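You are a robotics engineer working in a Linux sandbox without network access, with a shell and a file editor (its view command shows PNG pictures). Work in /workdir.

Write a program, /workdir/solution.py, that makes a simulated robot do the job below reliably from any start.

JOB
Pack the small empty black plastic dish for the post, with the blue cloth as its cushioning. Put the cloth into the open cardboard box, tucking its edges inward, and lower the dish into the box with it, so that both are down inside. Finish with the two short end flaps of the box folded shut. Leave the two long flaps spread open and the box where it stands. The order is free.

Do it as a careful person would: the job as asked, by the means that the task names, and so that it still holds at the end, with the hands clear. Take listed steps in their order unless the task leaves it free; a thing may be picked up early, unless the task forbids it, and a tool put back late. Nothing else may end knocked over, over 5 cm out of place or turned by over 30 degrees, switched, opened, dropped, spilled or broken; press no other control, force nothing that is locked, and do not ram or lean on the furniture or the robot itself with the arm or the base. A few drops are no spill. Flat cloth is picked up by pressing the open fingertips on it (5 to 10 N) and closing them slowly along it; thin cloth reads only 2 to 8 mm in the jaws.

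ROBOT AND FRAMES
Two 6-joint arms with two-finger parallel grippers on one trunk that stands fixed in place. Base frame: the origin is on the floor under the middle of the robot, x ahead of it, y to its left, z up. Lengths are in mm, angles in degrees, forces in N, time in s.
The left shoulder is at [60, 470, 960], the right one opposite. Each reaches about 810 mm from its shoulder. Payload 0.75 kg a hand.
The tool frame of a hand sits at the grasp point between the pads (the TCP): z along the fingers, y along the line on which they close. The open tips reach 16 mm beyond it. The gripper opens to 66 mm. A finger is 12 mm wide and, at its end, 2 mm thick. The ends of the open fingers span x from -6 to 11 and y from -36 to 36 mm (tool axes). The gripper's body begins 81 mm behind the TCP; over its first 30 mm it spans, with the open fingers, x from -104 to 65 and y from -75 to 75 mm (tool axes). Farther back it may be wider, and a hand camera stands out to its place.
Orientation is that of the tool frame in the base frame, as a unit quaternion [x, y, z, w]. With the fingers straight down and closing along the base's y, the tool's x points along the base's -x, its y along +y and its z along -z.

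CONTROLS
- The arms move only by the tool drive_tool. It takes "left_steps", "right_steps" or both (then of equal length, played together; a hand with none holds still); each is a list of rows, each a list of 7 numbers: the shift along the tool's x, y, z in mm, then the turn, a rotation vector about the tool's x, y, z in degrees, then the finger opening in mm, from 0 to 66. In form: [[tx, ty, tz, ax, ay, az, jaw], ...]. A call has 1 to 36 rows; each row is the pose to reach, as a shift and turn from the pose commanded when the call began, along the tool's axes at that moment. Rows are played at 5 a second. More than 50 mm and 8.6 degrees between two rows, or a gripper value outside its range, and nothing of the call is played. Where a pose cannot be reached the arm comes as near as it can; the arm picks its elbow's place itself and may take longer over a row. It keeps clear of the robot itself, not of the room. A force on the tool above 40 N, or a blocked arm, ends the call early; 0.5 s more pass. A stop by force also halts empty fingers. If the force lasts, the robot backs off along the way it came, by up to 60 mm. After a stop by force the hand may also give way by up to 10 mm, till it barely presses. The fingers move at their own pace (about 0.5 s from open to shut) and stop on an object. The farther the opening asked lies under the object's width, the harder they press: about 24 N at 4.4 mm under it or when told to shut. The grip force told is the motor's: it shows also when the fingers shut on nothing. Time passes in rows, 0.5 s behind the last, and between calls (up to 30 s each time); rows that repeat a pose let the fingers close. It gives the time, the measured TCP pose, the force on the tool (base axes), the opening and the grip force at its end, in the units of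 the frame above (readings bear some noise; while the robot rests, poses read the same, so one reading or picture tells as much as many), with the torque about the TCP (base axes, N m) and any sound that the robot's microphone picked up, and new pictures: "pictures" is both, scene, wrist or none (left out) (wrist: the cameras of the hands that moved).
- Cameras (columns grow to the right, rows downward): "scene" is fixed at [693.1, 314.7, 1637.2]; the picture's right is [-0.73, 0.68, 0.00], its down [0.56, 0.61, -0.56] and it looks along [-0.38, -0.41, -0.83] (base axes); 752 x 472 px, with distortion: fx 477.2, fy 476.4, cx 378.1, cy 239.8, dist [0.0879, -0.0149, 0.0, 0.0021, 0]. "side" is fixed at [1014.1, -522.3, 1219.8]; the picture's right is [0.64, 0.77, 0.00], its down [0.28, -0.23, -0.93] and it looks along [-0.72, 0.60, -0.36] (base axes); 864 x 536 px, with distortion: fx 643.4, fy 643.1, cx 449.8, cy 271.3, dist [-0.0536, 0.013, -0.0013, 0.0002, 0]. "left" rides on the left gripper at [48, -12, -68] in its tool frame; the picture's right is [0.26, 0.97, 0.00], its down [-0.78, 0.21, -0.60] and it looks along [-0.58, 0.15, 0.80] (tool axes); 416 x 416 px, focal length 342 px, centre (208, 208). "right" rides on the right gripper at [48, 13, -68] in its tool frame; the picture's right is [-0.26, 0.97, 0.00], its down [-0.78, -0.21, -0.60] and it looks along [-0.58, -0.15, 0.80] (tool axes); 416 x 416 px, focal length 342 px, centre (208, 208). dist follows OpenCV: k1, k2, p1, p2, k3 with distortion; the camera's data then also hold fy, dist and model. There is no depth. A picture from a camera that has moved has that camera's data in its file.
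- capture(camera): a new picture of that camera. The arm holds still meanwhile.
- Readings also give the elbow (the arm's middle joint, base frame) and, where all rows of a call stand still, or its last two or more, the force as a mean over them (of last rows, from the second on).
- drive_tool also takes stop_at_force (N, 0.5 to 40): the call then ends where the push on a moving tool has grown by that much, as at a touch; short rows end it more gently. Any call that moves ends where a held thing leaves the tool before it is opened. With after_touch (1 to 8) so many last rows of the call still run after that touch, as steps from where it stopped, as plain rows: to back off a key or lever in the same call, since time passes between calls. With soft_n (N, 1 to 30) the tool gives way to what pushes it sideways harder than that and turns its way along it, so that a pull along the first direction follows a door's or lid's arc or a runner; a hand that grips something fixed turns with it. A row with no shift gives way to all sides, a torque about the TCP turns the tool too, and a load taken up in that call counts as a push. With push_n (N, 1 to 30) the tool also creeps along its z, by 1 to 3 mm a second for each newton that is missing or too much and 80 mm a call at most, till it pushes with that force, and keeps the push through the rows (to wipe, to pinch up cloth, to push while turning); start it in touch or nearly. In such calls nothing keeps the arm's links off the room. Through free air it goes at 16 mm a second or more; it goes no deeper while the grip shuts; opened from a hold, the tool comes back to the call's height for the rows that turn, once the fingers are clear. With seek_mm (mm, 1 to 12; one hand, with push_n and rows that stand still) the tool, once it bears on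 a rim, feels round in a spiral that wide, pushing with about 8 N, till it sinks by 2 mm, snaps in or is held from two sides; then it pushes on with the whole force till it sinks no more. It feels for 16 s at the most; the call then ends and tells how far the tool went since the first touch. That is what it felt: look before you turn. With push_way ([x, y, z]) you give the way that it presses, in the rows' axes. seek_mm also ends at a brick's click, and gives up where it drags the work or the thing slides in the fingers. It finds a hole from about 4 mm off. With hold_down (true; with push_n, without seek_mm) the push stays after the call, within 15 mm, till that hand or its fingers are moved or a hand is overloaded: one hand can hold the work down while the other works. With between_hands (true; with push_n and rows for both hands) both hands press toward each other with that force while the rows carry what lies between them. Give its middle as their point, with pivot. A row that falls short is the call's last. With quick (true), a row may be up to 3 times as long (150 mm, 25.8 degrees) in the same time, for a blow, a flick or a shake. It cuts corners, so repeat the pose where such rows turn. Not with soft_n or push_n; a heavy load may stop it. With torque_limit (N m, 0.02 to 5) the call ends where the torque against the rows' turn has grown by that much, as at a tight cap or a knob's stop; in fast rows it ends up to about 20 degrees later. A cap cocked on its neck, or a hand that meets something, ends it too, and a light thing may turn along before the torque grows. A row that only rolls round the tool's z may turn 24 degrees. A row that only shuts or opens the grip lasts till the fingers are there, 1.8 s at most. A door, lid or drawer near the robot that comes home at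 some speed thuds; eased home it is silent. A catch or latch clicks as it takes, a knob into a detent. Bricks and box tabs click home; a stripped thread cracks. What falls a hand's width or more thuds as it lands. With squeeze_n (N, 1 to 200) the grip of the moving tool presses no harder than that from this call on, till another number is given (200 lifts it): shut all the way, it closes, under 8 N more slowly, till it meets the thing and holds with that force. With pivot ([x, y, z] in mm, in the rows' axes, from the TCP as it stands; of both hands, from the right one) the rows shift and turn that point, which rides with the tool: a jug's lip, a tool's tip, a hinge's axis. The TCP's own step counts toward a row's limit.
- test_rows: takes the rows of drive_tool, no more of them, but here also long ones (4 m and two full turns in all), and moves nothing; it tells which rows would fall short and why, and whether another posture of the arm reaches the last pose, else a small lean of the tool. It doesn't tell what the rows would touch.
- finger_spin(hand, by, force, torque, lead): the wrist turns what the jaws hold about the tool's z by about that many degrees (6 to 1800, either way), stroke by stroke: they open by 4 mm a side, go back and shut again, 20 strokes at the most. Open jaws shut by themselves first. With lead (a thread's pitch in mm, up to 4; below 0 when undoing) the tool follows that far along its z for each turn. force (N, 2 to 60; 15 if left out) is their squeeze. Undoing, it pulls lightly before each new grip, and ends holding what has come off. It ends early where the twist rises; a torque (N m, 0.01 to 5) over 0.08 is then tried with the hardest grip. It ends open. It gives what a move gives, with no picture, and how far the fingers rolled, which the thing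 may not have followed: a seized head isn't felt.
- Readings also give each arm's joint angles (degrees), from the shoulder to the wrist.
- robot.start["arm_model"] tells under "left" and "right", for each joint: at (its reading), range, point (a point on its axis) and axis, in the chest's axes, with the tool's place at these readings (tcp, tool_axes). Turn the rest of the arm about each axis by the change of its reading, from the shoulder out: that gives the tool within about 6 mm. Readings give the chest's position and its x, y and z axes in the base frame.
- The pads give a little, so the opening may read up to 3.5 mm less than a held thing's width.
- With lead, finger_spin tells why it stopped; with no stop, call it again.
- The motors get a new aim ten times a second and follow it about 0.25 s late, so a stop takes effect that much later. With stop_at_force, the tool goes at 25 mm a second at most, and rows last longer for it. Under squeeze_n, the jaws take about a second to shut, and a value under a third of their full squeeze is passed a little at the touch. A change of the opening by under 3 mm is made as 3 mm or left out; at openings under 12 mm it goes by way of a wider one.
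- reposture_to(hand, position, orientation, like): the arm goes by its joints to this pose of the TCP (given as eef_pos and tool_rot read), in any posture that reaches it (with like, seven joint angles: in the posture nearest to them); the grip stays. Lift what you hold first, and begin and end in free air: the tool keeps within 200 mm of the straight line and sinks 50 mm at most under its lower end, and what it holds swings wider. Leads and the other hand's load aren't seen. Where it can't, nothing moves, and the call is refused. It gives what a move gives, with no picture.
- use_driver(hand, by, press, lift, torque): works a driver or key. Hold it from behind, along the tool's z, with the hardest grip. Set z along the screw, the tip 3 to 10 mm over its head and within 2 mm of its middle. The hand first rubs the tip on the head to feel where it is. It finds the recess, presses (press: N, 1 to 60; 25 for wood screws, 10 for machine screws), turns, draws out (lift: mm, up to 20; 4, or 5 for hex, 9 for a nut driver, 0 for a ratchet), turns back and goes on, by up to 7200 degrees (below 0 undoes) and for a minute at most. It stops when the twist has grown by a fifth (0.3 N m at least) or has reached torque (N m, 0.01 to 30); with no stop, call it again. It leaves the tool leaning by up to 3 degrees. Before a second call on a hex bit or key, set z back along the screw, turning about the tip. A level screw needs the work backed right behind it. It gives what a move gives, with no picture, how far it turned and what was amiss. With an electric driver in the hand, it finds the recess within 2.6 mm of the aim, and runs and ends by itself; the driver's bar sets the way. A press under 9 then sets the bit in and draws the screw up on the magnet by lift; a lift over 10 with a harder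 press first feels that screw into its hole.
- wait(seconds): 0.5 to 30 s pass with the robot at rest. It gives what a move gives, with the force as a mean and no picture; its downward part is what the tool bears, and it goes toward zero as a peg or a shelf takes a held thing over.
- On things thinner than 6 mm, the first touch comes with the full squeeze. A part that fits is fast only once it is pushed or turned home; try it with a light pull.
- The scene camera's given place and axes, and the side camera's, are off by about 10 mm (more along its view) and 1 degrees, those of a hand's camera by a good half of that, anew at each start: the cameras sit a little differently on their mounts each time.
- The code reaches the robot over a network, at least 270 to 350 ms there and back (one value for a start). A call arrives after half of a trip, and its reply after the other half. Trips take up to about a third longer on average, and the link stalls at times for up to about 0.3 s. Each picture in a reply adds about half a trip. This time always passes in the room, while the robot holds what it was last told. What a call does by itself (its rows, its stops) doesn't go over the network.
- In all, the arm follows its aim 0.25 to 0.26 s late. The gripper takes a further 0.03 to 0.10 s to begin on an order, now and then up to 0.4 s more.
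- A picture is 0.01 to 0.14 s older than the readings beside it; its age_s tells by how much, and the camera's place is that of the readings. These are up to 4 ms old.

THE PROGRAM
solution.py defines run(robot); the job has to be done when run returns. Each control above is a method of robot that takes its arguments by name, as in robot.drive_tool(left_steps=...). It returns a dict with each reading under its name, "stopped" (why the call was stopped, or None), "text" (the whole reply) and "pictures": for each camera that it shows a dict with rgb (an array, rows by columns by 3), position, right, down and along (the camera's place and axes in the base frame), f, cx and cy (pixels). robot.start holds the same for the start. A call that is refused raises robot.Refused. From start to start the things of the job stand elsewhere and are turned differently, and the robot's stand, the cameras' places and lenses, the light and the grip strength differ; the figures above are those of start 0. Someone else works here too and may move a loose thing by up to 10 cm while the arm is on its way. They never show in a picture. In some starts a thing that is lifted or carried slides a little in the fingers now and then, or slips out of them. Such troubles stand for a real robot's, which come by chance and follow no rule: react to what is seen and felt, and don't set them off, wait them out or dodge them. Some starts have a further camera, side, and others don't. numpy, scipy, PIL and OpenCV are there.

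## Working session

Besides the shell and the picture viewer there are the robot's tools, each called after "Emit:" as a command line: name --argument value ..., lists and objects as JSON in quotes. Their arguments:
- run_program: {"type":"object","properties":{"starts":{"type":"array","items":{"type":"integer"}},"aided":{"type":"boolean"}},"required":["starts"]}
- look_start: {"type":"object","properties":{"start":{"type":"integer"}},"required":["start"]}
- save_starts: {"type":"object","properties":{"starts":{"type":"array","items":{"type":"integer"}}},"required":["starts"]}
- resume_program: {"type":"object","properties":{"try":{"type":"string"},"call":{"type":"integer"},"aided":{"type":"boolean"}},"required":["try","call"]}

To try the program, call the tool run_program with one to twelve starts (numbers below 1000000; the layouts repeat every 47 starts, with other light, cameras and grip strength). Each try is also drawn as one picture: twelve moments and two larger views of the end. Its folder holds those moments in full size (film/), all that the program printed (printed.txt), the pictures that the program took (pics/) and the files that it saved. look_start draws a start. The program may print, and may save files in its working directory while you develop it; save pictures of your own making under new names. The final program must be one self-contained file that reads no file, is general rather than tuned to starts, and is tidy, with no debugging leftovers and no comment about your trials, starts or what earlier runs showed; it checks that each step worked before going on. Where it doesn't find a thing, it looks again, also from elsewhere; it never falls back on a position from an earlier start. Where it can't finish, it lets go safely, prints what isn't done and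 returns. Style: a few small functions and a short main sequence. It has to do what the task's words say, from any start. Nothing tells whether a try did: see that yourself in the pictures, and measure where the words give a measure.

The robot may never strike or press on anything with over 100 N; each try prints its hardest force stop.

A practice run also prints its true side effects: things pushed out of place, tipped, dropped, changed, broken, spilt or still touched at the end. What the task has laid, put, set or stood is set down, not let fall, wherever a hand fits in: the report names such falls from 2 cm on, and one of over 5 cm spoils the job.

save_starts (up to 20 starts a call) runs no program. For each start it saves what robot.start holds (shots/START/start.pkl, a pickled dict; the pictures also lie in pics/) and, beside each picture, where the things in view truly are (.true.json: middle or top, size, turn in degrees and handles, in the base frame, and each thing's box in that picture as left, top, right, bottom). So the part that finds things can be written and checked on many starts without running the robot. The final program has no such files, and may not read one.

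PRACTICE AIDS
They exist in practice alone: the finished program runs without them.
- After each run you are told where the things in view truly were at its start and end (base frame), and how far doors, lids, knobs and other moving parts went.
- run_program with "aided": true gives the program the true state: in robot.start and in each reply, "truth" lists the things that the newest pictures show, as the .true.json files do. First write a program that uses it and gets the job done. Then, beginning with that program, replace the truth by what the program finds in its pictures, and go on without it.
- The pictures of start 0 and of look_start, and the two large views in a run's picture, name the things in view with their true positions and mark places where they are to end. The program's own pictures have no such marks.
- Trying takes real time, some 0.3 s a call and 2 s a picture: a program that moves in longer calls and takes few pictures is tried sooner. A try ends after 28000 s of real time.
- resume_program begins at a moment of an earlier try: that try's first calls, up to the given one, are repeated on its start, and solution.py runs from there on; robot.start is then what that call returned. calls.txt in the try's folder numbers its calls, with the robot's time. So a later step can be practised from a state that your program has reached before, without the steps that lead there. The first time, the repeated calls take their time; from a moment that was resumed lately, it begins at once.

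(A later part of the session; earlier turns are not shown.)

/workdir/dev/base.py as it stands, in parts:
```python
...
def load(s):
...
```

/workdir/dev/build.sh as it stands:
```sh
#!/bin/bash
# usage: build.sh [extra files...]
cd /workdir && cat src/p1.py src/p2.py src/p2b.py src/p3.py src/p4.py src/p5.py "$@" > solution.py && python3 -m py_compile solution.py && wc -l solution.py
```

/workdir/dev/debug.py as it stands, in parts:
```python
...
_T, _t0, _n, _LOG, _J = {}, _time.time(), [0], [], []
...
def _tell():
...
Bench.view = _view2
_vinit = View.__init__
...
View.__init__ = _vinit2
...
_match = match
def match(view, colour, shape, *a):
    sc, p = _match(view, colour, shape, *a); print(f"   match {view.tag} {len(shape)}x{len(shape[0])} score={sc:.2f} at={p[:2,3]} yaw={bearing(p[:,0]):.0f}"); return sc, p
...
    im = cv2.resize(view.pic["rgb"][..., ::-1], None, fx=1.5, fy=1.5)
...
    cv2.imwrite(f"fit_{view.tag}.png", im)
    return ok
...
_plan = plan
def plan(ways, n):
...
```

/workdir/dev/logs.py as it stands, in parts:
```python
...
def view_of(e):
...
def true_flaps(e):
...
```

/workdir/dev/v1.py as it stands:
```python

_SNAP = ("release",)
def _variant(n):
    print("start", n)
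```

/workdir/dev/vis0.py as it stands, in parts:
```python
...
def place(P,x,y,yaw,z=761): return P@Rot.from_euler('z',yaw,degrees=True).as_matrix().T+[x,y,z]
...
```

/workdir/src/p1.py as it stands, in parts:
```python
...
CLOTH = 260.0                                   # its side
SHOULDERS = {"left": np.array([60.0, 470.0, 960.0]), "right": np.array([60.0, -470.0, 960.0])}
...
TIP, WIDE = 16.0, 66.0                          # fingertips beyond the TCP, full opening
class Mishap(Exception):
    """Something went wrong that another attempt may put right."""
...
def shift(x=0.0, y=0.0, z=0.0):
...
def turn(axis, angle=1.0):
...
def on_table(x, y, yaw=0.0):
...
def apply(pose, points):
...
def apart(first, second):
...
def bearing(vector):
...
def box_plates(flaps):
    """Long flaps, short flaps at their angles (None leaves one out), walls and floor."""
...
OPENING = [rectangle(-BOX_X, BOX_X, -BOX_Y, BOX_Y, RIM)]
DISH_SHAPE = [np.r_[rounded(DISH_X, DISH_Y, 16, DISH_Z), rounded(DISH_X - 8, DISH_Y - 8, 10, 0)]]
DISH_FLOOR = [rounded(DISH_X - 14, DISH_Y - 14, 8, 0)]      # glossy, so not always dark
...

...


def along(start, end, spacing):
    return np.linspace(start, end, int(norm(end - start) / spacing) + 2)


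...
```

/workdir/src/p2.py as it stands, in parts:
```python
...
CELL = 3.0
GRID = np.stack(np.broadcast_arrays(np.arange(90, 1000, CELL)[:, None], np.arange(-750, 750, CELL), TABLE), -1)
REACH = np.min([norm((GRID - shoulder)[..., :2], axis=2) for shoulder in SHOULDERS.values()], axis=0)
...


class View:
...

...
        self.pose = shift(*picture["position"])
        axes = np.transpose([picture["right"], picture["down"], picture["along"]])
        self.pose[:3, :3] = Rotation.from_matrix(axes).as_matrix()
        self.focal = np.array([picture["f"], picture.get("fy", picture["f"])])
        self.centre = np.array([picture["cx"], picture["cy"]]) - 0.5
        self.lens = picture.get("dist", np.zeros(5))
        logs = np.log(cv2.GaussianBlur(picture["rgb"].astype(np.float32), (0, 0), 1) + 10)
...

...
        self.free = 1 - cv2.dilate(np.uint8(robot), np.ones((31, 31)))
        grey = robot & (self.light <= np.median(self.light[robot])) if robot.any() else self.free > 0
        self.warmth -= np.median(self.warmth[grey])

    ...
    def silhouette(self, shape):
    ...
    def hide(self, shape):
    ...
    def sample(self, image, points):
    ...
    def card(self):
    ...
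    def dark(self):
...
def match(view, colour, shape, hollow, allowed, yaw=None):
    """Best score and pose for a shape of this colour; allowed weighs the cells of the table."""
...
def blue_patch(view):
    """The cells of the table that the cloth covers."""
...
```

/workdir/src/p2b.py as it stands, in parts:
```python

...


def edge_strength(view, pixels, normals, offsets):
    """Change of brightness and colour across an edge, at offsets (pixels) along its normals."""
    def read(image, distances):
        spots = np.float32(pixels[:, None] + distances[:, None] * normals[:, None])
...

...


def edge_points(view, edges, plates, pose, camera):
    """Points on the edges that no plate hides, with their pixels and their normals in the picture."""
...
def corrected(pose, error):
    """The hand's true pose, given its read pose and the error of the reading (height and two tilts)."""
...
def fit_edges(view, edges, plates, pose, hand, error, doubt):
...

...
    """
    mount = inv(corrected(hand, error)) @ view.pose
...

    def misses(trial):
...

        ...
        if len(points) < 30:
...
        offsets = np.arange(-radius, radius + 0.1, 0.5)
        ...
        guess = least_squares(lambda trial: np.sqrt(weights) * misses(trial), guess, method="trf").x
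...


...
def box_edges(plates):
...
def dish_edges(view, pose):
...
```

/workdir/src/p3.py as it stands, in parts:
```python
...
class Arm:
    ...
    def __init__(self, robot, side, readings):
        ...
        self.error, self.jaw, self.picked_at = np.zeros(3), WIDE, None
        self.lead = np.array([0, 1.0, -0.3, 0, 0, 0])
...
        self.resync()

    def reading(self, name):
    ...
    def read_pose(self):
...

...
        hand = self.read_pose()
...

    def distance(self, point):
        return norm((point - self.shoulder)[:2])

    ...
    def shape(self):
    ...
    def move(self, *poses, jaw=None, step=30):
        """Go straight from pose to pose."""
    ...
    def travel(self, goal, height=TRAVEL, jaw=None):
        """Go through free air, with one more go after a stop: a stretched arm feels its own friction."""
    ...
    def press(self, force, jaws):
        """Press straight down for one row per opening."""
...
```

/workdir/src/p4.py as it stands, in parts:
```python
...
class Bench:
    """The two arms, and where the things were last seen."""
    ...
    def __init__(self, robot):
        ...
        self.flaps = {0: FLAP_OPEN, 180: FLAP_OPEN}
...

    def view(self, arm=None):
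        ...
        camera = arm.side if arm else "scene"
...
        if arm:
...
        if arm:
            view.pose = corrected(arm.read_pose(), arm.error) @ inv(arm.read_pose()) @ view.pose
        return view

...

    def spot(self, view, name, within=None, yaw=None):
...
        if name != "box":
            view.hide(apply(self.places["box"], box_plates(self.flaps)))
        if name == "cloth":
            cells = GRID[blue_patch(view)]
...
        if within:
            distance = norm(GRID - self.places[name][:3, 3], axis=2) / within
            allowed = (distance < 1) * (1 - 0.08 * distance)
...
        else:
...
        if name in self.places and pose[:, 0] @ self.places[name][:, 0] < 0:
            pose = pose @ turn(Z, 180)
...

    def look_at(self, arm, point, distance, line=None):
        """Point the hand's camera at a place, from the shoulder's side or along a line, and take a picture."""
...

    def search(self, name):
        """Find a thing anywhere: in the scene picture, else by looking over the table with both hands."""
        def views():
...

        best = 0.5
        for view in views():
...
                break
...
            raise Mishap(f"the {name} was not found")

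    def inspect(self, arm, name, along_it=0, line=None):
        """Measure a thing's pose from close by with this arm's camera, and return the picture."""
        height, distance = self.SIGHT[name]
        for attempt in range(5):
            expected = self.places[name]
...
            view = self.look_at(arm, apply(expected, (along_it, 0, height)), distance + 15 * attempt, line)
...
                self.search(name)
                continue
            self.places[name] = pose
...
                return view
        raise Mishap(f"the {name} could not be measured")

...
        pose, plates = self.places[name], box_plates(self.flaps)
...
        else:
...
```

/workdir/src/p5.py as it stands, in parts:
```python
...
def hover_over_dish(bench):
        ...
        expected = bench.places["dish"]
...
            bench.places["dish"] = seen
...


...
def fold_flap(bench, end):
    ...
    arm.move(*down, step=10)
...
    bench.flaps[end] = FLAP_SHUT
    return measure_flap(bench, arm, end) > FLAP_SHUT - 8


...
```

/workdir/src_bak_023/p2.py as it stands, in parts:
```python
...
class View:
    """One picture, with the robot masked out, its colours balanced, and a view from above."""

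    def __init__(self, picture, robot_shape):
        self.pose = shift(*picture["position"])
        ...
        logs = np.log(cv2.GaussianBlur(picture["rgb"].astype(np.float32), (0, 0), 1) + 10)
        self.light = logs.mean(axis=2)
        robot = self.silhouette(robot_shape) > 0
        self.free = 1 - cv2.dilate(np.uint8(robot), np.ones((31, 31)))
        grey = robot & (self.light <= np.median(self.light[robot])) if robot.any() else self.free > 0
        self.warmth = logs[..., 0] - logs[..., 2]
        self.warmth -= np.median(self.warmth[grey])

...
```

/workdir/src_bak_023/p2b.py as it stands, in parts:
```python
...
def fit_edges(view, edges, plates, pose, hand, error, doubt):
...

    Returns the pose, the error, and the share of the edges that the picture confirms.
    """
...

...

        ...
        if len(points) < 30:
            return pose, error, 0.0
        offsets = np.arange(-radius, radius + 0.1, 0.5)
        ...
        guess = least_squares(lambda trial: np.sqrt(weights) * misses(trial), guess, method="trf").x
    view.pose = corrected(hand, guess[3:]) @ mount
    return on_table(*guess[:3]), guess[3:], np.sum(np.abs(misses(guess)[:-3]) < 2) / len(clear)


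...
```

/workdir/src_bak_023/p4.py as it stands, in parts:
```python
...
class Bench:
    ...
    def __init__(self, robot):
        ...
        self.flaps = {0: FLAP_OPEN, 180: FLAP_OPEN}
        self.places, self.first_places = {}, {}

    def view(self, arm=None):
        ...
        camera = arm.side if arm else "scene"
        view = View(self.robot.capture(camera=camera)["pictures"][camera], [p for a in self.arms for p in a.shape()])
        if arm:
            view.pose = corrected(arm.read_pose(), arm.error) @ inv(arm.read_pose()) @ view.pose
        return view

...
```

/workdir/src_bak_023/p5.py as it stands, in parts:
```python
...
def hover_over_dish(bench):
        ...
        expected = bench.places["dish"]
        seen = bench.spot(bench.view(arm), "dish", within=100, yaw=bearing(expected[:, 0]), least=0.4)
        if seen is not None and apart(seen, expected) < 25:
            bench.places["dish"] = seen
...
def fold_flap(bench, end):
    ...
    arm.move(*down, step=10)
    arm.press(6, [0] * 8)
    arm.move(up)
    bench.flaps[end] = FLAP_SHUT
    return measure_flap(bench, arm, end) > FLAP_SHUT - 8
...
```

```bash
cd /workdir; python3 - <<'EOF'
import re
def sub(path, old, new):
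    s=open(path).read(); assert s.count(old)==1,(path,old,s.count(old)); open(path,'w').write(s.replace(old,new))

# finger outline
sub('src/p1.py','''def along(start, end, spacing):''','''def finger_outline(margin):
    """Points round the open fingertips as the hand's camera sees them, a margin outside their edges."""
    edges = (((8.5, 35, TIP), (15, 42, -9), X), ((7, 33, TIP), (0.5, 33, TIP), 0.7 * (Z - Y)),
             ((-1.2, 33, TIP), (-5.5, 33, -9), -0.7 * (X + Y)))
    points = np.concatenate([along(*np.array(ends), 3) + margin * outward for *ends, outward in edges])
    return np.r_[points, points * (1, -1, 1)]


def along(start, end, spacing):''')

sub('src/p2.py','''REACH = np.min([norm((GRID - shoulder)[..., :2], axis=2) for shoulder in SHOULDERS.values()], axis=0)
''','''REACH = np.min([norm((GRID - shoulder)[..., :2], axis=2) for shoulder in SHOULDERS.values()], axis=0)
WORKSPACE = (REACH < 830) & (GRID[..., 0] > 230)            # within reach and ahead of the trunk
MOUNT_SHIFTS = 1.25 * np.array(list(product(range(-15, 16), repeat=3)))
''')
sub('src/p2.py','''    """One picture, with the robot masked out, its colours balanced, and a view from above."""

    def __init__(self, picture, robot_shape):''','''    """One picture, and what it shows of the table."""

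    def __init__(self, picture):''')
sub('src/p2.py','''        self.light = logs.mean(axis=2)
        robot = self.silhouette(robot_shape) > 0
''','''        self.light, self.warmth = logs.mean(axis=2), logs[..., 0] - logs[..., 2]
        self.free = np.ones(self.light.shape, np.uint8)

    def mask_robot(self, shape):
        """Leave out the robot, and balance the colours on its black parts."""
        robot = self.silhouette(shape) > 0
''')
sub('src/p2.py','''        self.warmth = logs[..., 0] - logs[..., 2]
        self.warmth -= np''','''        self.warmth -= np''')

sub('src/p2b.py','''def edge_strength(view''','''def finger_contrast(view, hand):
    """For each shift of the camera on its mount: how clearly the dark fingers show where they then should."""
    outside, inside = (view.sample(view.light, apply(hand, finger_outline(margin) - MOUNT_SHIFTS[:, None]))
                       for margin in (0.8, -0.8))
    return np.clip(outside - inside, -0.2, 0.6).mean(axis=1)


def edge_strength(view''')
sub('src/p2b.py','''    Returns the pose, the error, and the share of the edges that the picture confirms.''','''    Returns the share of the edges that the picture confirms, the pose, the error and the camera's pose.''')
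sub('src/p2b.py','''            return pose, error, 0.0''','''            return 0.0, pose, error, view.pose''')
sub('src/p2b.py','''    view.pose = corrected(hand, guess[3:]) @ mount
    return on_table(*guess[:3]), guess[3:], np.sum(np.abs(misses(guess)[:-3]) < 2) / len(clear)''','''    share = np.sum(np.abs(misses(guess)[:-3]) < 2) / len(clear)
    return share, on_table(*guess[:3]), guess[3:], corrected(hand, guess[3:]) @ mount''')

sub('src/p3.py','''        self.lead = np.array([0, 1.0, -0.3, 0, 0, 0])
''','''        self.lead = np.array([0, 1.0, -0.3, 0, 0, 0])
        self.mount_evidence = -(norm(MOUNT_SHIFTS, axis=1) / 80) ** 2
''')
sub('src/p3.py','''    def distance(self, point):''','''    def mount_shift(self, view):
        """How far the hand's camera sits off its told place, judged by the fingers in its pictures so far."""
        hand = self.read_pose()
        if self.reading("opening") > WIDE - 1:
            self.mount_evidence += finger_contrast(view, hand)
        return shift(*hand[:3, :3] @ MOUNT_SHIFTS[self.mount_evidence.argmax()])

    def distance(self, point):''')

s=open('src/p4.py').read()
a=s.index('    def spot(self'); b=s.index('    def look_at(self')
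s=s[:a]+'''    def spot(self, view, name, within=None, yaw=None):
        """A score (0.7 is a clear find) and the thing's pose in this picture. With within, near its last place."""
        if name != "box":
            view.hide(apply(self.places["box"], box_plates(self.flaps)))
        if name == "cloth":
            cells = GRID[blue_patch(view)]
            return 5 * len(cells) * (CELL / CLOTH) ** 2, shift(*cells.sum(axis=0) / max(len(cells), 1))
        allowed = WORKSPACE * self.trust
        if within:
            distance = norm(GRID - self.places[name][:3, 3], axis=2) / within
            allowed = (distance < 1) * (1 - 0.08 * distance)
        if name == "box":
            score, pose = match(view, view.card(), box_plates(self.flaps), OPENING, allowed, yaw)
        else:
            score, pose = match(view, view.dark(), DISH_SHAPE, DISH_FLOOR, allowed, yaw)
        if name in self.places and pose[:, 0] @ self.places[name][:, 0] < 0:
            pose = pose @ turn(Z, 180)
        return score, pose

'''+s[b:]
a=s.index('        for view in views():')
s=s[:a]+'''        best = 0.5
        for view in views():
            score, pose = self.spot(view, name)
            if score > best:
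                best, self.places[name] = score, pose
            if best > 0.65:
                break
        if best == 0.5:
            raise Mishap(f"the {name} was not found")

    def inspect(self, arm, name, along_it=0, line=None):
        """Measure a thing's pose from close by with this arm's camera, and return the picture."""
        height, distance = self.SIGHT[name]
        for attempt in range(5):
            expected = self.places[name]
            around = norm(GRID - expected[:3, 3], axis=2) < 70
            self.trust[around] = 0.75           # a place that stays unconfirmed counts less in later searches
            view = self.look_at(arm, apply(expected, (along_it, 0, height)), distance + 15 * attempt, line)
            score, pose = self.spot(view, name, within=180)
            if score < 0.55:
                self.search(name)
                continue
            self.places[name] = pose
            if apart(pose, expected) < 60 and (name == "cloth" or self.refine(arm, view, name, 0.75 - attempt / 16)):
                self.trust[around] = 1
                return view
        raise Mishap(f"the {name} could not be measured")

    def refine(self, arm, view, name, least):
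        """Fit the thing's edges from several first guesses; True if at least this share of them shows."""
        pose, plates = self.places[name], box_plates(self.flaps)
        if name == "box":
            edges, doubt, spread = box_edges(plates), (6, 3, 3), 25
        else:
            edges, plates, doubt, spread = dish_edges(view, pose), [], (2, 0.5, 0.5), 10
        first, *others = (fit_edges(view, edges, plates, pose @ shift(*spread * way), arm.read_pose(), arm.error, doubt)
                          for way in (0 * X, X, -X, Y, -Y))
        share, *fitted = max([first] + [fit for fit in others if fit[0] > first[0] + 0.08], key=lambda fit: fit[0])
        if share > least:
            self.places[name], arm.error, view.pose = fitted
            self.first_places.setdefault(name, self.places[name])
        return share > least
'''
open('src/p4.py','w').write(s)
sub('src/p4.py','''        self.places, self.first_places = {}, {}
''','''        self.places, self.first_places, self.trust = {}, {}, np.ones(REACH.shape)
''')
sub('src/p4.py','''        view = View(self.robot.capture(camera=camera)["pictures"][camera], [p for a in self.arms for p in a.shape()])
        if arm:
''','''        view = View(self.robot.capture(camera=camera)["pictures"][camera])
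        if arm:
            view.pose = arm.mount_shift(view) @ view.pose
        view.mask_robot([part for each in self.arms for part in each.shape()])
        if arm:
''')
sub('src/p5.py','''        seen = bench.spot(bench.view(arm), "dish", within=100, yaw=bearing(expected[:, 0]), least=0.4)
        if seen is not None and apart(seen, expected) < 25:''','''        score, seen = bench.spot(bench.view(arm), "dish", within=100, yaw=bearing(expected[:, 0]))
        if score > 0.4 and apart(seen, expected) < 25:''')
sub('src/p5.py','''    arm.press(6, [0] * 8)
    arm.move(up)
''','''    arm.press(6, [0] * 10)
    arm.travel(up, up[2, 3])
''')

# debug hooks
s=open('dev/debug.py').read()
a=s.index('_vinit = View'); b=s.index('_match = match')
s=s[:a]+'''_vinit = View.__init__
def _vinit2(s, pic): _vinit(s, pic); s.pic = pic
View.__init__ = _vinit2
_vmask = View.mask_robot
def _vmask2(s, shape): _vmask(s, shape); s.shape0, s.pose0 = shape, s.pose
View.mask_robot = _vmask2
'''+s[b:]
a=s.index('_fit = fit_edges'); b=s.index('_plan = plan')
s=s[:a]+'''_fit, _shares = fit_edges, []
def fit_edges(*a):
    r = _fit(*a); _shares.append(round(float(r[0]), 2)); return r
_refine = Bench.refine
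def _refine2(s, arm, view, name, least):
    _LOG.append(dict(tag=view.tag, pic=view.pic, shape=view.shape0, pose0=view.pose0, hand=arm.read_pose(), error=arm.error, pose=s.places[name], box=name == "box", truth=dict(_T), flaps=dict(s.flaps)))
    _shares.clear(); ok = _refine(s, arm, view, name, least); p = s.places[name]
    _LOG[-1].update(fit=p, cam=view.pose, ok=ok)
    print(f"   fit {view.tag} at={p[:2,3]} yaw={bearing(p[:,0]):.1f} error={arm.error} mount={MOUNT_SHIFTS[arm.mount_evidence.argmax()]} {_shares} share={max(_shares):.2f}", "" if ok else "REJECTED"); _tell()
    im = cv2.resize(view.pic["rgb"][..., ::-1], None, fx=1.5, fy=1.5)
    plates = box_plates(s.flaps) if name == "box" else []
    for u in edge_points(view, box_edges(plates) if name == "box" else dish_edges(view, p), plates, p, view.pose)[1]: cv2.circle(im, tuple(np.int32((u + .5) * 1.5)), 1, (0, 0, 255), -1)
    cv2.imwrite(f"fit_{view.tag}.png", im)
    return ok
Bench.refine = _refine2
'''+s[b:]
open('dev/debug.py','w').write(s)
sub('dev/logs.py',"v=View(e['pic'],e['shape']); v.pose=e['cam']; return v","v=View(e['pic']); v.pose=e.get('pose0',v.pose); v.mask_robot(e['shape']); v.pose=e['cam']; return v")
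EOF
dev/build.sh
cat > dev/t33.py <<'EOF'
exec(open('dev/base.py').read())
from PIL import Image
class R:
    def __init__(s,st): s.start=st
    def capture(s,camera): return s.start
M=[];out=[]
for s in range(0,60,1):
    st,B,D,C=load(s)
    b=Bench(R(st)); sb,pb=b.spot(b.view(),'box'); b.places['box']=pb
    sd,pd=b.spot(b.view(),'dish'); sc,pc=b.spot(b.view(),'cloth')
    b.trust[norm(GRID-D[:3,3],axis=2)<130]=0; so,po=b.spot(b.view(),'dish')
    out.append((sb,apart(pb,B),sd,apart(pd,D),so,sc,apart(pc,C)))
    if s<12:
        for arm in b.arms: b.view(arm); M.append(MOUNT_SHIFTS[arm.mount_evidence.argmax()])
np.set_printoptions(precision=2); out=np.array(out); print(out.min(0),out.max(0),np.sort(out[:,4])[-6:],np.mean(M,0),np.std(M,0))
st,B,D,C=load(35)
for n in ('001','033','043'):
    pic=json.load(open(f'runs/023_start129/pics/{n}_scene.json')); pic['rgb']=np.array(Image.open(f'runs/023_start129/pics/{n}_scene.png').convert('RGB'))
    st['pictures']['scene']=pic
    b=Bench(R(st)); b.places['box']=B; sd,pd=b.spot(b.view(),'dish'); print(n,sd,pd[:2,3],D[:2,3])
EOF
time python3 dev/t33.py
```

```text
1036 solution.py
[0.66 1.03 0.7  1.5  0.17 0.23 3.54] [  0.86  47.06   0.88  58.27   0.67   5.23 111.76] [0.59 0.62 0.62 0.63 0.64 0.67] [ 0.52 -0.42 -1.25] [4.92 2.52 5.69]
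001 0.528192937374115 [552.41 122.74] [544. 118.]
033 0.522139847278595 [561.02 117.  ] [544. 118.]
043 0.5220149755477905 [561.02 117.  ] [544. 118.]
real	4m4.689s
user	4m1.122s
sys	0m2.923s
```

```bash
cd /workdir; dev/build.sh dev/key.py dev/v1.py dev/debug.py; sed -i 's/^_SNAP = ("release",)/_SNAP = ()/' dev/v1.py; dev/build.sh dev/key.py dev/v1.py dev/debug.py
```

```text
1128 solution.py
1128 solution.py
```

Emit:
run_program --starts '[129,119,131,136,121,140,117,141,142,144,148,153]' --aided true

```text
start 129: the program ran to its end; ended at 204 s after 79 calls; force stops 0; side effects: none; picture: runs/024_start129/film.png
truly, at the start (base frame, mm): wiping cloth middle [608.0, -214.0, 764.0], its own corners [[593.0, -24.0, 764.0], [424.0, -221.0, 765.0], [620.0, -395.0, 764.0], [790.0, -198.0, 765.0]], 100% lying open; small plastic tub middle [544.0, 118.0, 780.0], turned 61.0 degrees; left box flap middle [349.0, -105.0, 870.0], turned to -30.0 degrees (shut 90.0, open -12.0); right box flap middle [508.0, 63.0, 870.0], turned to -30.0 degrees (shut 90.0, open -12.0); front box flap middle [488.0, -77.0, 854.0], turned to -80.0 degrees (shut 90.0, open -12.0); rear box flap middle [369.0, 35.0, 854.0], turned to -80.0 degrees (shut 90.0, open -12.0); open cardboard box middle [429.0, -21.0, 804.0], turned 47.0 degrees
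truly, at the end (base frame, mm): wiping cloth middle [419.0, -21.0, 784.0], its own corners [[419.0, 37.0, 770.0], [382.0, -101.0, 771.0], [364.0, -84.0, 770.0], [484.0, -14.0, 770.0]], 31% lying open; box top [428.0, -17.0, 767.0], turned 49.0 degrees; small plastic tub middle [435.0, 4.0, 808.0], turned 144.0 degrees; left box flap middle [380.0, -73.0, 848.0], turned to 90.0 degrees (shut 90.0, open -12.0); right box flap middle [477.0, 39.0, 848.0], turned to 90.0 degrees (shut 90.0, open -12.0)
truly, parts that move: left box flap turns from 90 (shut) to -12 (open) degrees: -30 at the start, -30.1 to 90 on the way, 90 at the end; right box flap turns from 90 (shut) to -12 (open) degrees: -30 at the start, -30.1 to 90 on the way, 90 at the end; front box flap turns from 90 (shut) to -12 (open) degrees: -80 at the start, -80 to -80 on the way, -80 at the end; rear box flap turns from 90 (shut) to -12 (open) degrees: -80 at the start, -80 to -80 on the way, -80 at the end

start 119: the program ran to its end; ended at 267 s after 91 calls; force stops 0; side effects: none; picture: runs/024_start119/film.png
truly, at the start (base frame, mm): wiping cloth middle [608.0, -143.0, 764.0], its own corners [[593.0, 47.0, 764.0], [424.0, -150.0, 765.0], [620.0, -324.0, 764.0], [790.0, -127.0, 765.0]], 100% lying open; box top [367.0, -42.0, 767.0], turned 34.0 degrees; small plastic tub middle [580.0, 192.0, 780.0], turned -101.0 degrees; left box flap middle [270.0, -106.0, 870.0], turned to -30.0 degrees (shut 90.0, open -12.0); right box flap middle [464.0, 22.0, 870.0], turned to -30.0 degrees (shut 90.0, open -12.0); front box flap middle [412.0, -110.0, 854.0], turned to -80.0 degrees (shut 90.0, open -12.0); rear box flap middle [322.0, 27.0, 854.0], turned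 to -80.0 degrees (shut 90.0, open -12.0); open cardboard box middle [367.0, -42.0, 804.0], turned 34.0 degrees
truly, at the end (base frame, mm): wiping cloth middle [364.0, -38.0, 784.0], its own corners [[344.0, -98.0, 769.0], [407.0, -37.0, 779.0], [420.0, 26.0, 770.0], [316.0, -74.0, 770.0]], 26% lying open; small plastic tub middle [354.0, -36.0, 819.0], turned 124.0 degrees; left box flap middle [306.0, -82.0, 848.0], turned to 90.0 degrees (shut 90.0, open -12.0); right box flap middle [430.0, -2.0, 850.0], turned to 87.9 degrees (shut 90.0, open -12.0); front box flap middle [412.0, -111.0, 854.0], turned to -80.0 degrees (shut 90.0, open -12.0)
truly, parts that move: left box flap turns from 90 (shut) to -12 (open) degrees: -30 at the start, -30.1 to 90 on the way, 90 at the end; right box flap turns from 90 (shut) to -12 (open) degrees: -30 at the start, -30.1 to 90 on the way, 87.9 at the end; front box flap turns from 90 (shut) to -12 (open) degrees: -80 at the start, -80 to -80 on the way, -80 at the end; rear box flap turns from 90 (shut) to -12 (open) degrees: -80 at the start, -80 to -80 on the way, -80 at the end

start 131: the program ran to its end; ended at 215 s after 78 calls; force stops 0; side effects: none; picture: runs/024_start131/film.png
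truly, at the start (base frame, mm): wiping cloth middle [644.0, -179.0, 764.0], its own corners [[629.0, 12.0, 764.0], [459.0, -186.0, 765.0], [656.0, -360.0, 764.0], [826.0, -163.0, 765.0]], 100% lying open; box top [451.0, -13.0, 767.0], turned 72.0 degrees; small plastic tub middle [581.0, 141.0, 780.0], turned -51.0 degrees; left box flap middle [415.0, -123.0, 870.0], turned to -30.0 degrees (shut 90.0, open -12.0); right box flap middle [487.0, 97.0, 870.0], turned to -30.0 degrees (shut 90.0, open -12.0); rear box flap middle [373.0, 13.0, 854.0], turned to -80.0 degrees (shut 90.0, open -12.0); front box flap middle [529.0, -38.0, 854.0], turned to -80.0 degrees (shut 90.0, open -12.0); open cardboard box middle [451.0, -13.0, 804.0], turned 72.0 degrees
truly, at the end (base frame, mm): wiping cloth middle [443.0, -24.0, 784.0], its own corners [[427.0, 43.0, 770.0], [407.0, -97.0, 770.0], [389.0, -92.0, 774.0], [492.0, -4.0, 769.0]], 30% lying open; box top [446.0, -18.0, 767.0], turned 68.0 degrees; small plastic tub middle [442.0, -13.0, 813.0], turned -26.0 degrees; left box flap middle [419.0, -87.0, 848.0], turned to 90.0 degrees (shut 90.0, open -12.0); right box flap middle [473.0, 51.0, 848.0], turned to 90.0 degrees (shut 90.0, open -12.0)
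truly, parts that move: left box flap turns from 90 (shut) to -12 (open) degrees: -30 at the start, -30.2 to 90 on the way, 90 at the end; right box flap turns from 90 (shut) to -12 (open) degrees: -30 at the start, -30.1 to 90 on the way, 90 at the end; rear box flap turns from 90 (shut) to -12 (open) degrees: -80 at the start, -80 to -80 on the way, -80 at the end; front box flap turns from 90 (shut) to -12 (open) degrees: -80 at the start, -80 to -80 on the way, -80 at the end

start 136: the program ran to its end; ended at 239 s after 86 calls; force stops 0; side effects: none; picture: runs/024_start136/film.png
truly, at the start (base frame, mm): wiping cloth middle [608.0, -214.0, 764.0], its own corners [[593.0, -24.0, 764.0], [424.0, -221.0, 765.0], [620.0, -395.0, 764.0], [790.0, -198.0, 765.0]], 100% lying open; box top [417.0, -38.0, 767.0], turned 18.0 degrees; small plastic tub middle [598.0, 118.0, 780.0], turned -115.0 degrees; left box flap middle [307.0, -75.0, 870.0], turned to -30.0 degrees (shut 90.0, open -12.0); right box flap middle [527.0, -2.0, 870.0], turned to -30.0 degrees (shut 90.0, open -12.0); rear box flap middle [391.0, 40.0, 854.0], turned to -80.0 degrees (shut 90.0, open -12.0); front box flap middle [443.0, -116.0, 854.0], turned to -80.0 degrees (shut 90.0, open -12.0); open cardboard box middle [417.0, -38.0, 804.0], turned 18.0 degrees
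truly, at the end (base frame, mm): wiping cloth middle [429.0, -37.0, 786.0], its own corners [[504.0, 24.0, 770.0], [335.0, -76.0, 770.0], [362.0, -98.0, 788.0], [469.0, -60.0, 769.0]], 24% lying open; small plastic tub middle [421.0, -44.0, 821.0], turned -78.0 degrees; left box flap middle [353.0, -55.0, 848.0], turned to 90.0 degrees (shut 90.0, open -12.0); right box flap middle [494.0, -12.0, 849.0], turned to 90.0 degrees (shut 90.0, open -12.0); front box flap middle [448.0, -112.0, 854.0], turned to -80.0 degrees (shut 90.0, open -12.0)
truly, parts that move: left box flap turns from 90 (shut) to -12 (open) degrees: -30 at the start, -30.1 to 90 on the way, 90 at the end; right box flap turns from 90 (shut) to -12 (open) degrees: -30 at the start, -30.1 to 90 on the way, 90 at the end; rear box flap turns from 90 (shut) to -12 (open) degrees: -80 at the start, -80 to -80 on the way, -80 at the end; front box flap turns from 90 (shut) to -12 (open) degrees: -80 at the start, -80 to -80 on the way, -80 at the end

start 121: the program ran to its end; ended at 250 s after 96 calls; force stops 2, the hardest at 40 N; side effects: none; picture: runs/024_start121/film.png
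truly, at the start (base frame, mm): wiping cloth middle [608.0, -214.0, 764.0], its own corners [[593.0, -24.0, 764.0], [424.0, -221.0, 765.0], [620.0, -395.0, 764.0], [790.0, -198.0, 765.0]], 100% lying open; box top [410.0, -49.0, 767.0], turned 137.0 degrees; small plastic tub middle [539.0, 48.0, 780.0], turned 51.0 degrees; left box flap middle [494.0, -129.0, 870.0], turned to -30.0 degrees (shut 90.0, open -12.0); right box flap middle [326.0, 30.0, 870.0], turned to -30.0 degrees (shut 90.0, open -12.0); front box flap middle [466.0, 10.0, 854.0], turned to -80.0 degrees (shut 90.0, open -12.0); rear box flap middle [354.0, -109.0, 854.0], turned to -80.0 degrees (shut 90.0, open -12.0); open cardboard box middle [410.0, -49.0, 804.0], turned 137.0 degrees
truly, at the end (base frame, mm): wiping cloth middle [416.0, -54.0, 782.0], its own corners [[478.0, -91.0, 770.0], [379.0, 7.0, 772.0], [355.0, 3.0, 770.0], [440.0, -160.0, 771.0]], 29% lying open; box top [420.0, -62.0, 767.0], turned 132.0 degrees; small plastic tub middle [436.0, -64.0, 817.0], turned 43.0 degrees; left box flap middle [469.0, -118.0, 848.0], turned to 90.0 degrees (shut 90.0, open -12.0); right box flap middle [371.0, -7.0, 848.0], turned to 90.0 degrees (shut 90.0, open -12.0); rear box flap middle [359.0, -116.0, 854.0], turned to -80.0 degrees (shut 90.0, open -12.0)
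truly, parts that move: left box flap turns from 90 (shut) to -12 (open) degrees: -30 at the start, -30.1 to 90 on the way, 90 at the end; right box flap turns from 90 (shut) to -12 (open) degrees: -30 at the start, -30.3 to 90 on the way, 90 at the end; front box flap turns from 90 (shut) to -12 (open) degrees: -80 at the start, -80 to -80 on the way, -80 at the end; rear box flap turns from 90 (shut) to -12 (open) degrees: -80 at the start, -80 to -80 on the way, -80 at the end

start 140: the program ran to its end; ended at 219 s after 88 calls; force stops 0; side effects: none; picture: runs/024_start140/film.png
truly, at the start (base frame, mm): wiping cloth middle [573.0, -179.0, 764.0], its own corners [[558.0, 12.0, 764.0], [388.0, -186.0, 765.0], [585.0, -360.0, 764.0], [755.0, -163.0, 765.0]], 100% lying open; box top [375.0, -5.0, 767.0], turned -130.0 degrees; small plastic tub middle [518.0, 129.0, 780.0], turned -16.0 degrees; left box flap middle [450.0, 83.0, 870.0], turned to -30.0 degrees (shut 90.0, open -12.0); right box flap middle [301.0, -93.0, 870.0], turned to -30.0 degrees (shut 90.0, open -12.0); rear box flap middle [438.0, -58.0, 854.0], turned to -80.0 degrees (shut 90.0, open -12.0); front box flap middle [313.0, 48.0, 854.0], turned to -80.0 degrees (shut 90.0, open -12.0); open cardboard box middle [375.0, -5.0, 804.0], turned -130.0 degrees
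truly, at the end (base frame, mm): wiping cloth middle [361.0, -20.0, 784.0], its own corners [[366.0, 51.0, 769.0], [286.0, -63.0, 769.0], [278.0, -58.0, 770.0], [446.0, -3.0, 770.0]], 29% lying open; box top [369.0, -9.0, 767.0], turned -133.0 degrees; small plastic tub middle [359.0, -1.0, 815.0], turned -42.0 degrees; left box flap middle [420.0, 45.0, 848.0], turned to 90.0 degrees (shut 90.0, open -12.0); right box flap middle [319.0, -63.0, 849.0], turned to 89.0 degrees (shut 90.0, open -12.0); front box flap middle [310.0, 47.0, 854.0], turned to -80.0 degrees (shut 90.0, open -12.0)
truly, parts that move: left box flap turns from 90 (shut) to -12 (open) degrees: -30 at the start, -30.2 to 90 on the way, 90 at the end; right box flap turns from 90 (shut) to -12 (open) degrees: -30 at the start, -30.1 to 90 on the way, 89 at the end; rear box flap turns from 90 (shut) to -12 (open) degrees: -80 at the start, -80 to -80 on the way, -80 at the end; front box flap turns from 90 (shut) to -12 (open) degrees: -80 at the start, -80 to -80 on the way, -80 at the end

start 117: the program ran to its end; ended at 205 s after 77 calls; force stops 1, the hardest at 40 N; side effects: none; picture: runs/024_start117/film.png
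truly, at the start (base frame, mm): wiping cloth middle [573.0, -250.0, 764.0], its own corners [[558.0, -59.0, 764.0], [388.0, -256.0, 765.0], [585.0, -430.0, 764.0], [755.0, -234.0, 765.0]], 100% lying open; box top [351.0, -116.0, 767.0], turned 76.0 degrees; small plastic tub middle [519.0, 96.0, 780.0], turned -32.0 degrees; left box flap middle [323.0, -228.0, 870.0], turned to -30.0 degrees (shut 90.0, open -12.0); right box flap middle [378.0, -3.0, 870.0], turned to -30.0 degrees (shut 90.0, open -12.0); rear box flap middle [271.0, -97.0, 854.0], turned to -80.0 degrees (shut 90.0, open -12.0); front box flap middle [430.0, -135.0, 854.0], turned to -80.0 degrees (shut 90.0, open -12.0); open cardboard box middle [351.0, -116.0, 804.0], turned 76.0 degrees
truly, at the end (base frame, mm): wiping cloth middle [344.0, -133.0, 783.0], its own corners [[378.0, -215.0, 770.0], [399.0, -64.0, 770.0], [372.0, -64.0, 770.0], [306.0, -173.0, 769.0]], 27% lying open; small plastic tub middle [347.0, -118.0, 818.0], turned -14.0 degrees; left box flap middle [330.0, -192.0, 849.0], turned to 89.9 degrees (shut 90.0, open -12.0); right box flap middle [374.0, -51.0, 848.0], turned to 90.0 degrees (shut 90.0, open -12.0); front box flap middle [430.0, -146.0, 854.0], turned to -80.0 degrees (shut 90.0, open -12.0); rear box flap middle [274.0, -97.0, 854.0], turned to -80.0 degrees (shut 90.0, open -12.0); open cardboard box middle [352.0, -122.0, 804.0], turned 73.0 degrees
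truly, parts that move: left box flap turns from 90 (shut) to -12 (open) degrees: -30 at the start, -30.1 to 90 on the way, 89.9 at the end; right box flap turns from 90 (shut) to -12 (open) degrees: -30 at the start, -30.3 to 90 on the way, 90 at the end; rear box flap turns from 90 (shut) to -12 (open) degrees: -80 at the start, -80 to -80 on the way, -80 at the end; front box flap turns from 90 (shut) to -12 (open) degrees: -80 at the start, -80 to -80 on the way, -80 at the end

start 141: the program ran to its end; ended at 201 s after 76 calls; force stops 0; side effects: none; picture: runs/024_start141/film.png
truly, at the start (base frame, mm): wiping cloth middle [573.0, -179.0, 764.0], its own corners [[558.0, 12.0, 764.0], [388.0, -185.0, 765.0], [585.0, -360.0, 764.0], [755.0, -163.0, 765.0]], 100% lying open; box top [343.0, -61.0, 767.0], turned 40.0 degrees; small plastic tub middle [513.0, 127.0, 780.0], turned -59.0 degrees; left box flap middle [254.0, -136.0, 870.0], turned to -30.0 degrees (shut 90.0, open -12.0); right box flap middle [432.0, 13.0, 870.0], turned to -30.0 degrees (shut 90.0, open -12.0); rear box flap middle [290.0, 1.0, 854.0], turned to -80.0 degrees (shut 90.0, open -12.0); front box flap middle [396.0, -124.0, 854.0], turned to -80.0 degrees (shut 90.0, open -12.0); open cardboard box middle [343.0, -61.0, 804.0], turned 40.0 degrees
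truly, at the end (base frame, mm): wiping cloth middle [355.0, -57.0, 783.0], its own corners [[420.0, -14.0, 770.0], [381.0, -16.0, 769.0], [343.0, -112.0, 770.0], [310.0, -165.0, 771.0]], 29% lying open; box top [346.0, -63.0, 767.0], turned 45.0 degrees; small plastic tub middle [335.0, -61.0, 814.0], turned -41.0 degrees; left box flap middle [294.0, -115.0, 848.0], turned to 90.0 degrees (shut 90.0, open -12.0); right box flap middle [399.0, -10.0, 848.0], turned to 90.0 degrees (shut 90.0, open -12.0); front box flap middle [404.0, -121.0, 854.0], turned to -80.0 degrees (shut 90.0, open -12.0)
truly, parts that move: left box flap turns from 90 (shut) to -12 (open) degrees: -30 at the start, -30.1 to 90 on the way, 90 at the end; right box flap turns from 90 (shut) to -12 (open) degrees: -30 at the start, -30.1 to 90 on the way, 90 at the end; rear box flap turns from 90 (shut) to -12 (open) degrees: -80 at the start, -80 to -80 on the way, -80 at the end; front box flap turns from 90 (shut) to -12 (open) degrees: -80 at the start, -80 to -80 on the way, -80 at the end

start 142: the program ran to its end; ended at 224 s after 77 calls; force stops 0; side effects: none; picture: runs/024_start142/film.png
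truly, at the start (base frame, mm): wiping cloth middle [632.0, -21.0, 764.0], its own corners [[486.0, 103.0, 764.0], [506.0, -157.0, 765.0], [768.0, -141.0, 764.0], [749.0, 119.0, 765.0]], 100% lying open; box top [372.0, -2.0, 767.0], turned -90.0 degrees; small plastic tub middle [392.0, 185.0, 780.0], turned -5.0 degrees; left box flap middle [371.0, 114.0, 870.0], turned to -30.0 degrees (shut 90.0, open -12.0); right box flap middle [373.0, -118.0, 870.0], turned to -30.0 degrees (shut 90.0, open -12.0); front box flap middle [290.0, -3.0, 854.0], turned to -80.0 degrees (shut 90.0, open -12.0); rear box flap middle [454.0, -1.0, 854.0], turned to -80.0 degrees (shut 90.0, open -12.0); open cardboard box middle [372.0, -2.0, 804.0], turned -90.0 degrees
truly, at the end (base frame, mm): wiping cloth middle [379.0, -15.0, 786.0], its own corners [[379.0, 87.0, 774.0], [423.0, -81.0, 798.0], [375.0, -91.0, 770.0], [404.0, 67.0, 770.0]], 29% lying open; box top [376.0, 2.0, 767.0], turned -88.0 degrees; small plastic tub middle [374.0, 13.0, 808.0], turned 3.0 degrees; left box flap middle [374.0, 76.0, 848.0], turned to 90.0 degrees (shut 90.0, open -12.0); right box flap middle [379.0, -72.0, 848.0], turned to 90.0 degrees (shut 90.0, open -12.0)
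truly, parts that move: left box flap turns from 90 (shut) to -12 (open) degrees: -30 at the start, -30.1 to 90 on the way, 90 at the end; right box flap turns from 90 (shut) to -12 (open) degrees: -30 at the start, -30.1 to 90 on the way, 90 at the end; front box flap turns from 90 (shut) to -12 (open) degrees: -80 at the start, -80 to -80 on the way, -80 at the end; rear box flap turns from 90 (shut) to -12 (open) degrees: -80 at the start, -80 to -80 on the way, -80 at the end

start 144: the program ran to its end; ended at 261 s after 103 calls; force stops 0; side effects: none; picture: runs/024_start144/film.png
truly, at the start (base frame, mm): wiping cloth middle [573.0, -250.0, 764.0], its own corners [[558.0, -59.0, 764.0], [388.0, -256.0, 765.0], [585.0, -430.0, 764.0], [755.0, -234.0, 765.0]], 100% lying open; box top [419.0, -45.0, 767.0], turned -41.0 degrees; small plastic tub middle [569.0, 49.0, 780.0], turned 25.0 degrees; left box flap middle [331.0, 30.0, 870.0], turned to -30.0 degrees (shut 90.0, open -12.0); right box flap middle [506.0, -121.0, 870.0], turned to -30.0 degrees (shut 90.0, open -12.0); front box flap middle [365.0, -107.0, 854.0], turned to -80.0 degrees (shut 90.0, open -12.0); rear box flap middle [472.0, 17.0, 854.0], turned to -80.0 degrees (shut 90.0, open -12.0); open cardboard box middle [419.0, -45.0, 804.0], turned -41.0 degrees
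truly, at the end (base frame, mm): wiping cloth middle [434.0, -59.0, 785.0], its own corners [[451.0, -90.0, 769.0], [376.0, -20.0, 769.0], [331.0, -29.0, 770.0], [432.0, -130.0, 769.0]], 28% lying open; small plastic tub middle [436.0, -41.0, 812.0], turned 45.0 degrees; left box flap middle [376.0, 1.0, 848.0], turned to 90.0 degrees (shut 90.0, open -12.0); right box flap middle [481.0, -104.0, 848.0], turned to 90.0 degrees (shut 90.0, open -12.0); front box flap middle [371.0, -110.0, 854.0], turned to -80.0 degrees (shut 90.0, open -12.0)
truly, parts that move: left box flap turns from 90 (shut) to -12 (open) degrees: -30 at the start, -30.3 to 90 on the way, 90 at the end; right box flap turns from 90 (shut) to -12 (open) degrees: -30 at the start, -30.1 to 90 on the way, 90 at the end; front box flap turns from 90 (shut) to -12 (open) degrees: -80 at the start, -80 to -80 on the way, -80 at the end; rear box flap turns from 90 (shut) to -12 (open) degrees: -80 at the start, -80 to -80 on the way, -80 at the end

start 148: the program ran to its end; ended at 252 s after 93 calls; force stops 0; side effects: none; picture: runs/024_start148/film.png
truly, at the start (base frame, mm): wiping cloth middle [573.0, -179.0, 764.0], its own corners [[558.0, 12.0, 764.0], [388.0, -186.0, 765.0], [585.0, -360.0, 764.0], [755.0, -163.0, 765.0]], 100% lying open; box top [389.0, -35.0, 767.0], turned -135.0 degrees; small plastic tub middle [499.0, 139.0, 780.0], turned -23.0 degrees; left box flap middle [471.0, 47.0, 870.0], turned to -30.0 degrees (shut 90.0, open -12.0); right box flap middle [307.0, -117.0, 870.0], turned to -30.0 degrees (shut 90.0, open -12.0); front box flap middle [331.0, 23.0, 854.0], turned to -80.0 degrees (shut 90.0, open -12.0); rear box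 flap middle [447.0, -93.0, 854.0], turned to -80.0 degrees (shut 90.0, open -12.0); open cardboard box middle [389.0, -35.0, 804.0], turned -135.0 degrees
truly, at the end (base frame, mm): wiping cloth middle [388.0, -37.0, 784.0], its own corners [[446.0, 51.0, 770.0], [393.0, 22.0, 770.0], [332.0, -32.0, 770.0], [385.0, -85.0, 770.0]], 29% lying open; box top [389.0, -31.0, 767.0], turned -132.0 degrees; small plastic tub middle [374.0, -32.0, 809.0], turned -37.0 degrees; left box flap middle [439.0, 24.0, 848.0], turned to 90.0 degrees (shut 90.0, open -12.0); right box flap middle [340.0, -86.0, 848.0], turned to 90.0 degrees (shut 90.0, open -12.0); rear box flap middle [451.0, -85.0, 854.0], turned to -80.0 degrees (shut 90.0, open -12.0)
truly, parts that move: left box flap turns from 90 (shut) to -12 (open) degrees: -30 at the start, -30.2 to 90 on the way, 90 at the end; right box flap turns from 90 (shut) to -12 (open) degrees: -30 at the start, -30.1 to 90 on the way, 90 at the end; front box flap turns from 90 (shut) to -12 (open) degrees: -80 at the start, -80 to -80 on the way, -80 at the end; rear box flap turns from 90 (shut) to -12 (open) degrees: -80 at the start, -80 to -80 on the way, -80 at the end

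start 153: the program ran to its end; ended at 227 s after 84 calls; force stops 0; side effects: none; picture: runs/024_start153/film.png
truly, at the start (base frame, mm): wiping cloth middle [682.0, 128.0, 764.0], its own corners [[536.0, 253.0, 764.0], [556.0, -7.0, 765.0], [818.0, 9.0, 764.0], [799.0, 268.0, 765.0]], 100% lying open; box top [421.0, 74.0, 767.0], turned 105.0 degrees; small plastic tub middle [530.0, 338.0, 780.0], turned -1.0 degrees; left box flap middle [450.0, -38.0, 870.0], turned to -30.0 degrees (shut 90.0, open -12.0); right box flap middle [392.0, 186.0, 870.0], turned to -30.0 degrees (shut 90.0, open -12.0); rear box flap middle [342.0, 53.0, 854.0], turned to -80.0 degrees (shut 90.0, open -12.0); open cardboard box middle [421.0, 74.0, 804.0], turned 105.0 degrees; front box flap middle [500.0, 95.0, 854.0], turned to -80.0 degrees (shut 90.0, open -12.0)
truly, at the end (base frame, mm): wiping cloth middle [426.0, 53.0, 784.0], its own corners [[483.0, 11.0, 817.0], [362.0, 101.0, 770.0], [368.0, 130.0, 770.0], [386.0, -40.0, 791.0]], 31% lying open; box top [421.0, 65.0, 767.0], turned 100.0 degrees; small plastic tub middle [420.0, 60.0, 810.0], turned 11.0 degrees; left box flap middle [434.0, -8.0, 849.0], turned to 90.0 degrees (shut 90.0, open -12.0); right box flap middle [409.0, 138.0, 848.0], turned to 90.0 degrees (shut 90.0, open -12.0); rear box flap middle [341.0, 51.0, 854.0], turned to -80.0 degrees (shut 90.0, open -12.0)
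truly, parts that move: left box flap turns from 90 (shut) to -12 (open) degrees: -30 at the start, -30.1 to 90 on the way, 90 at the end; right box flap turns from 90 (shut) to -12 (open) degrees: -30 at the start, -30.3 to 90 on the way, 90 at the end; rear box flap turns from 90 (shut) to -12 (open) degrees: -80 at the start, -80 to -80 on the way, -80 at the end; front box flap turns from 90 (shut) to -12 (open) degrees: -80 at the start, -80 to -80 on the way, -80 at the end
```

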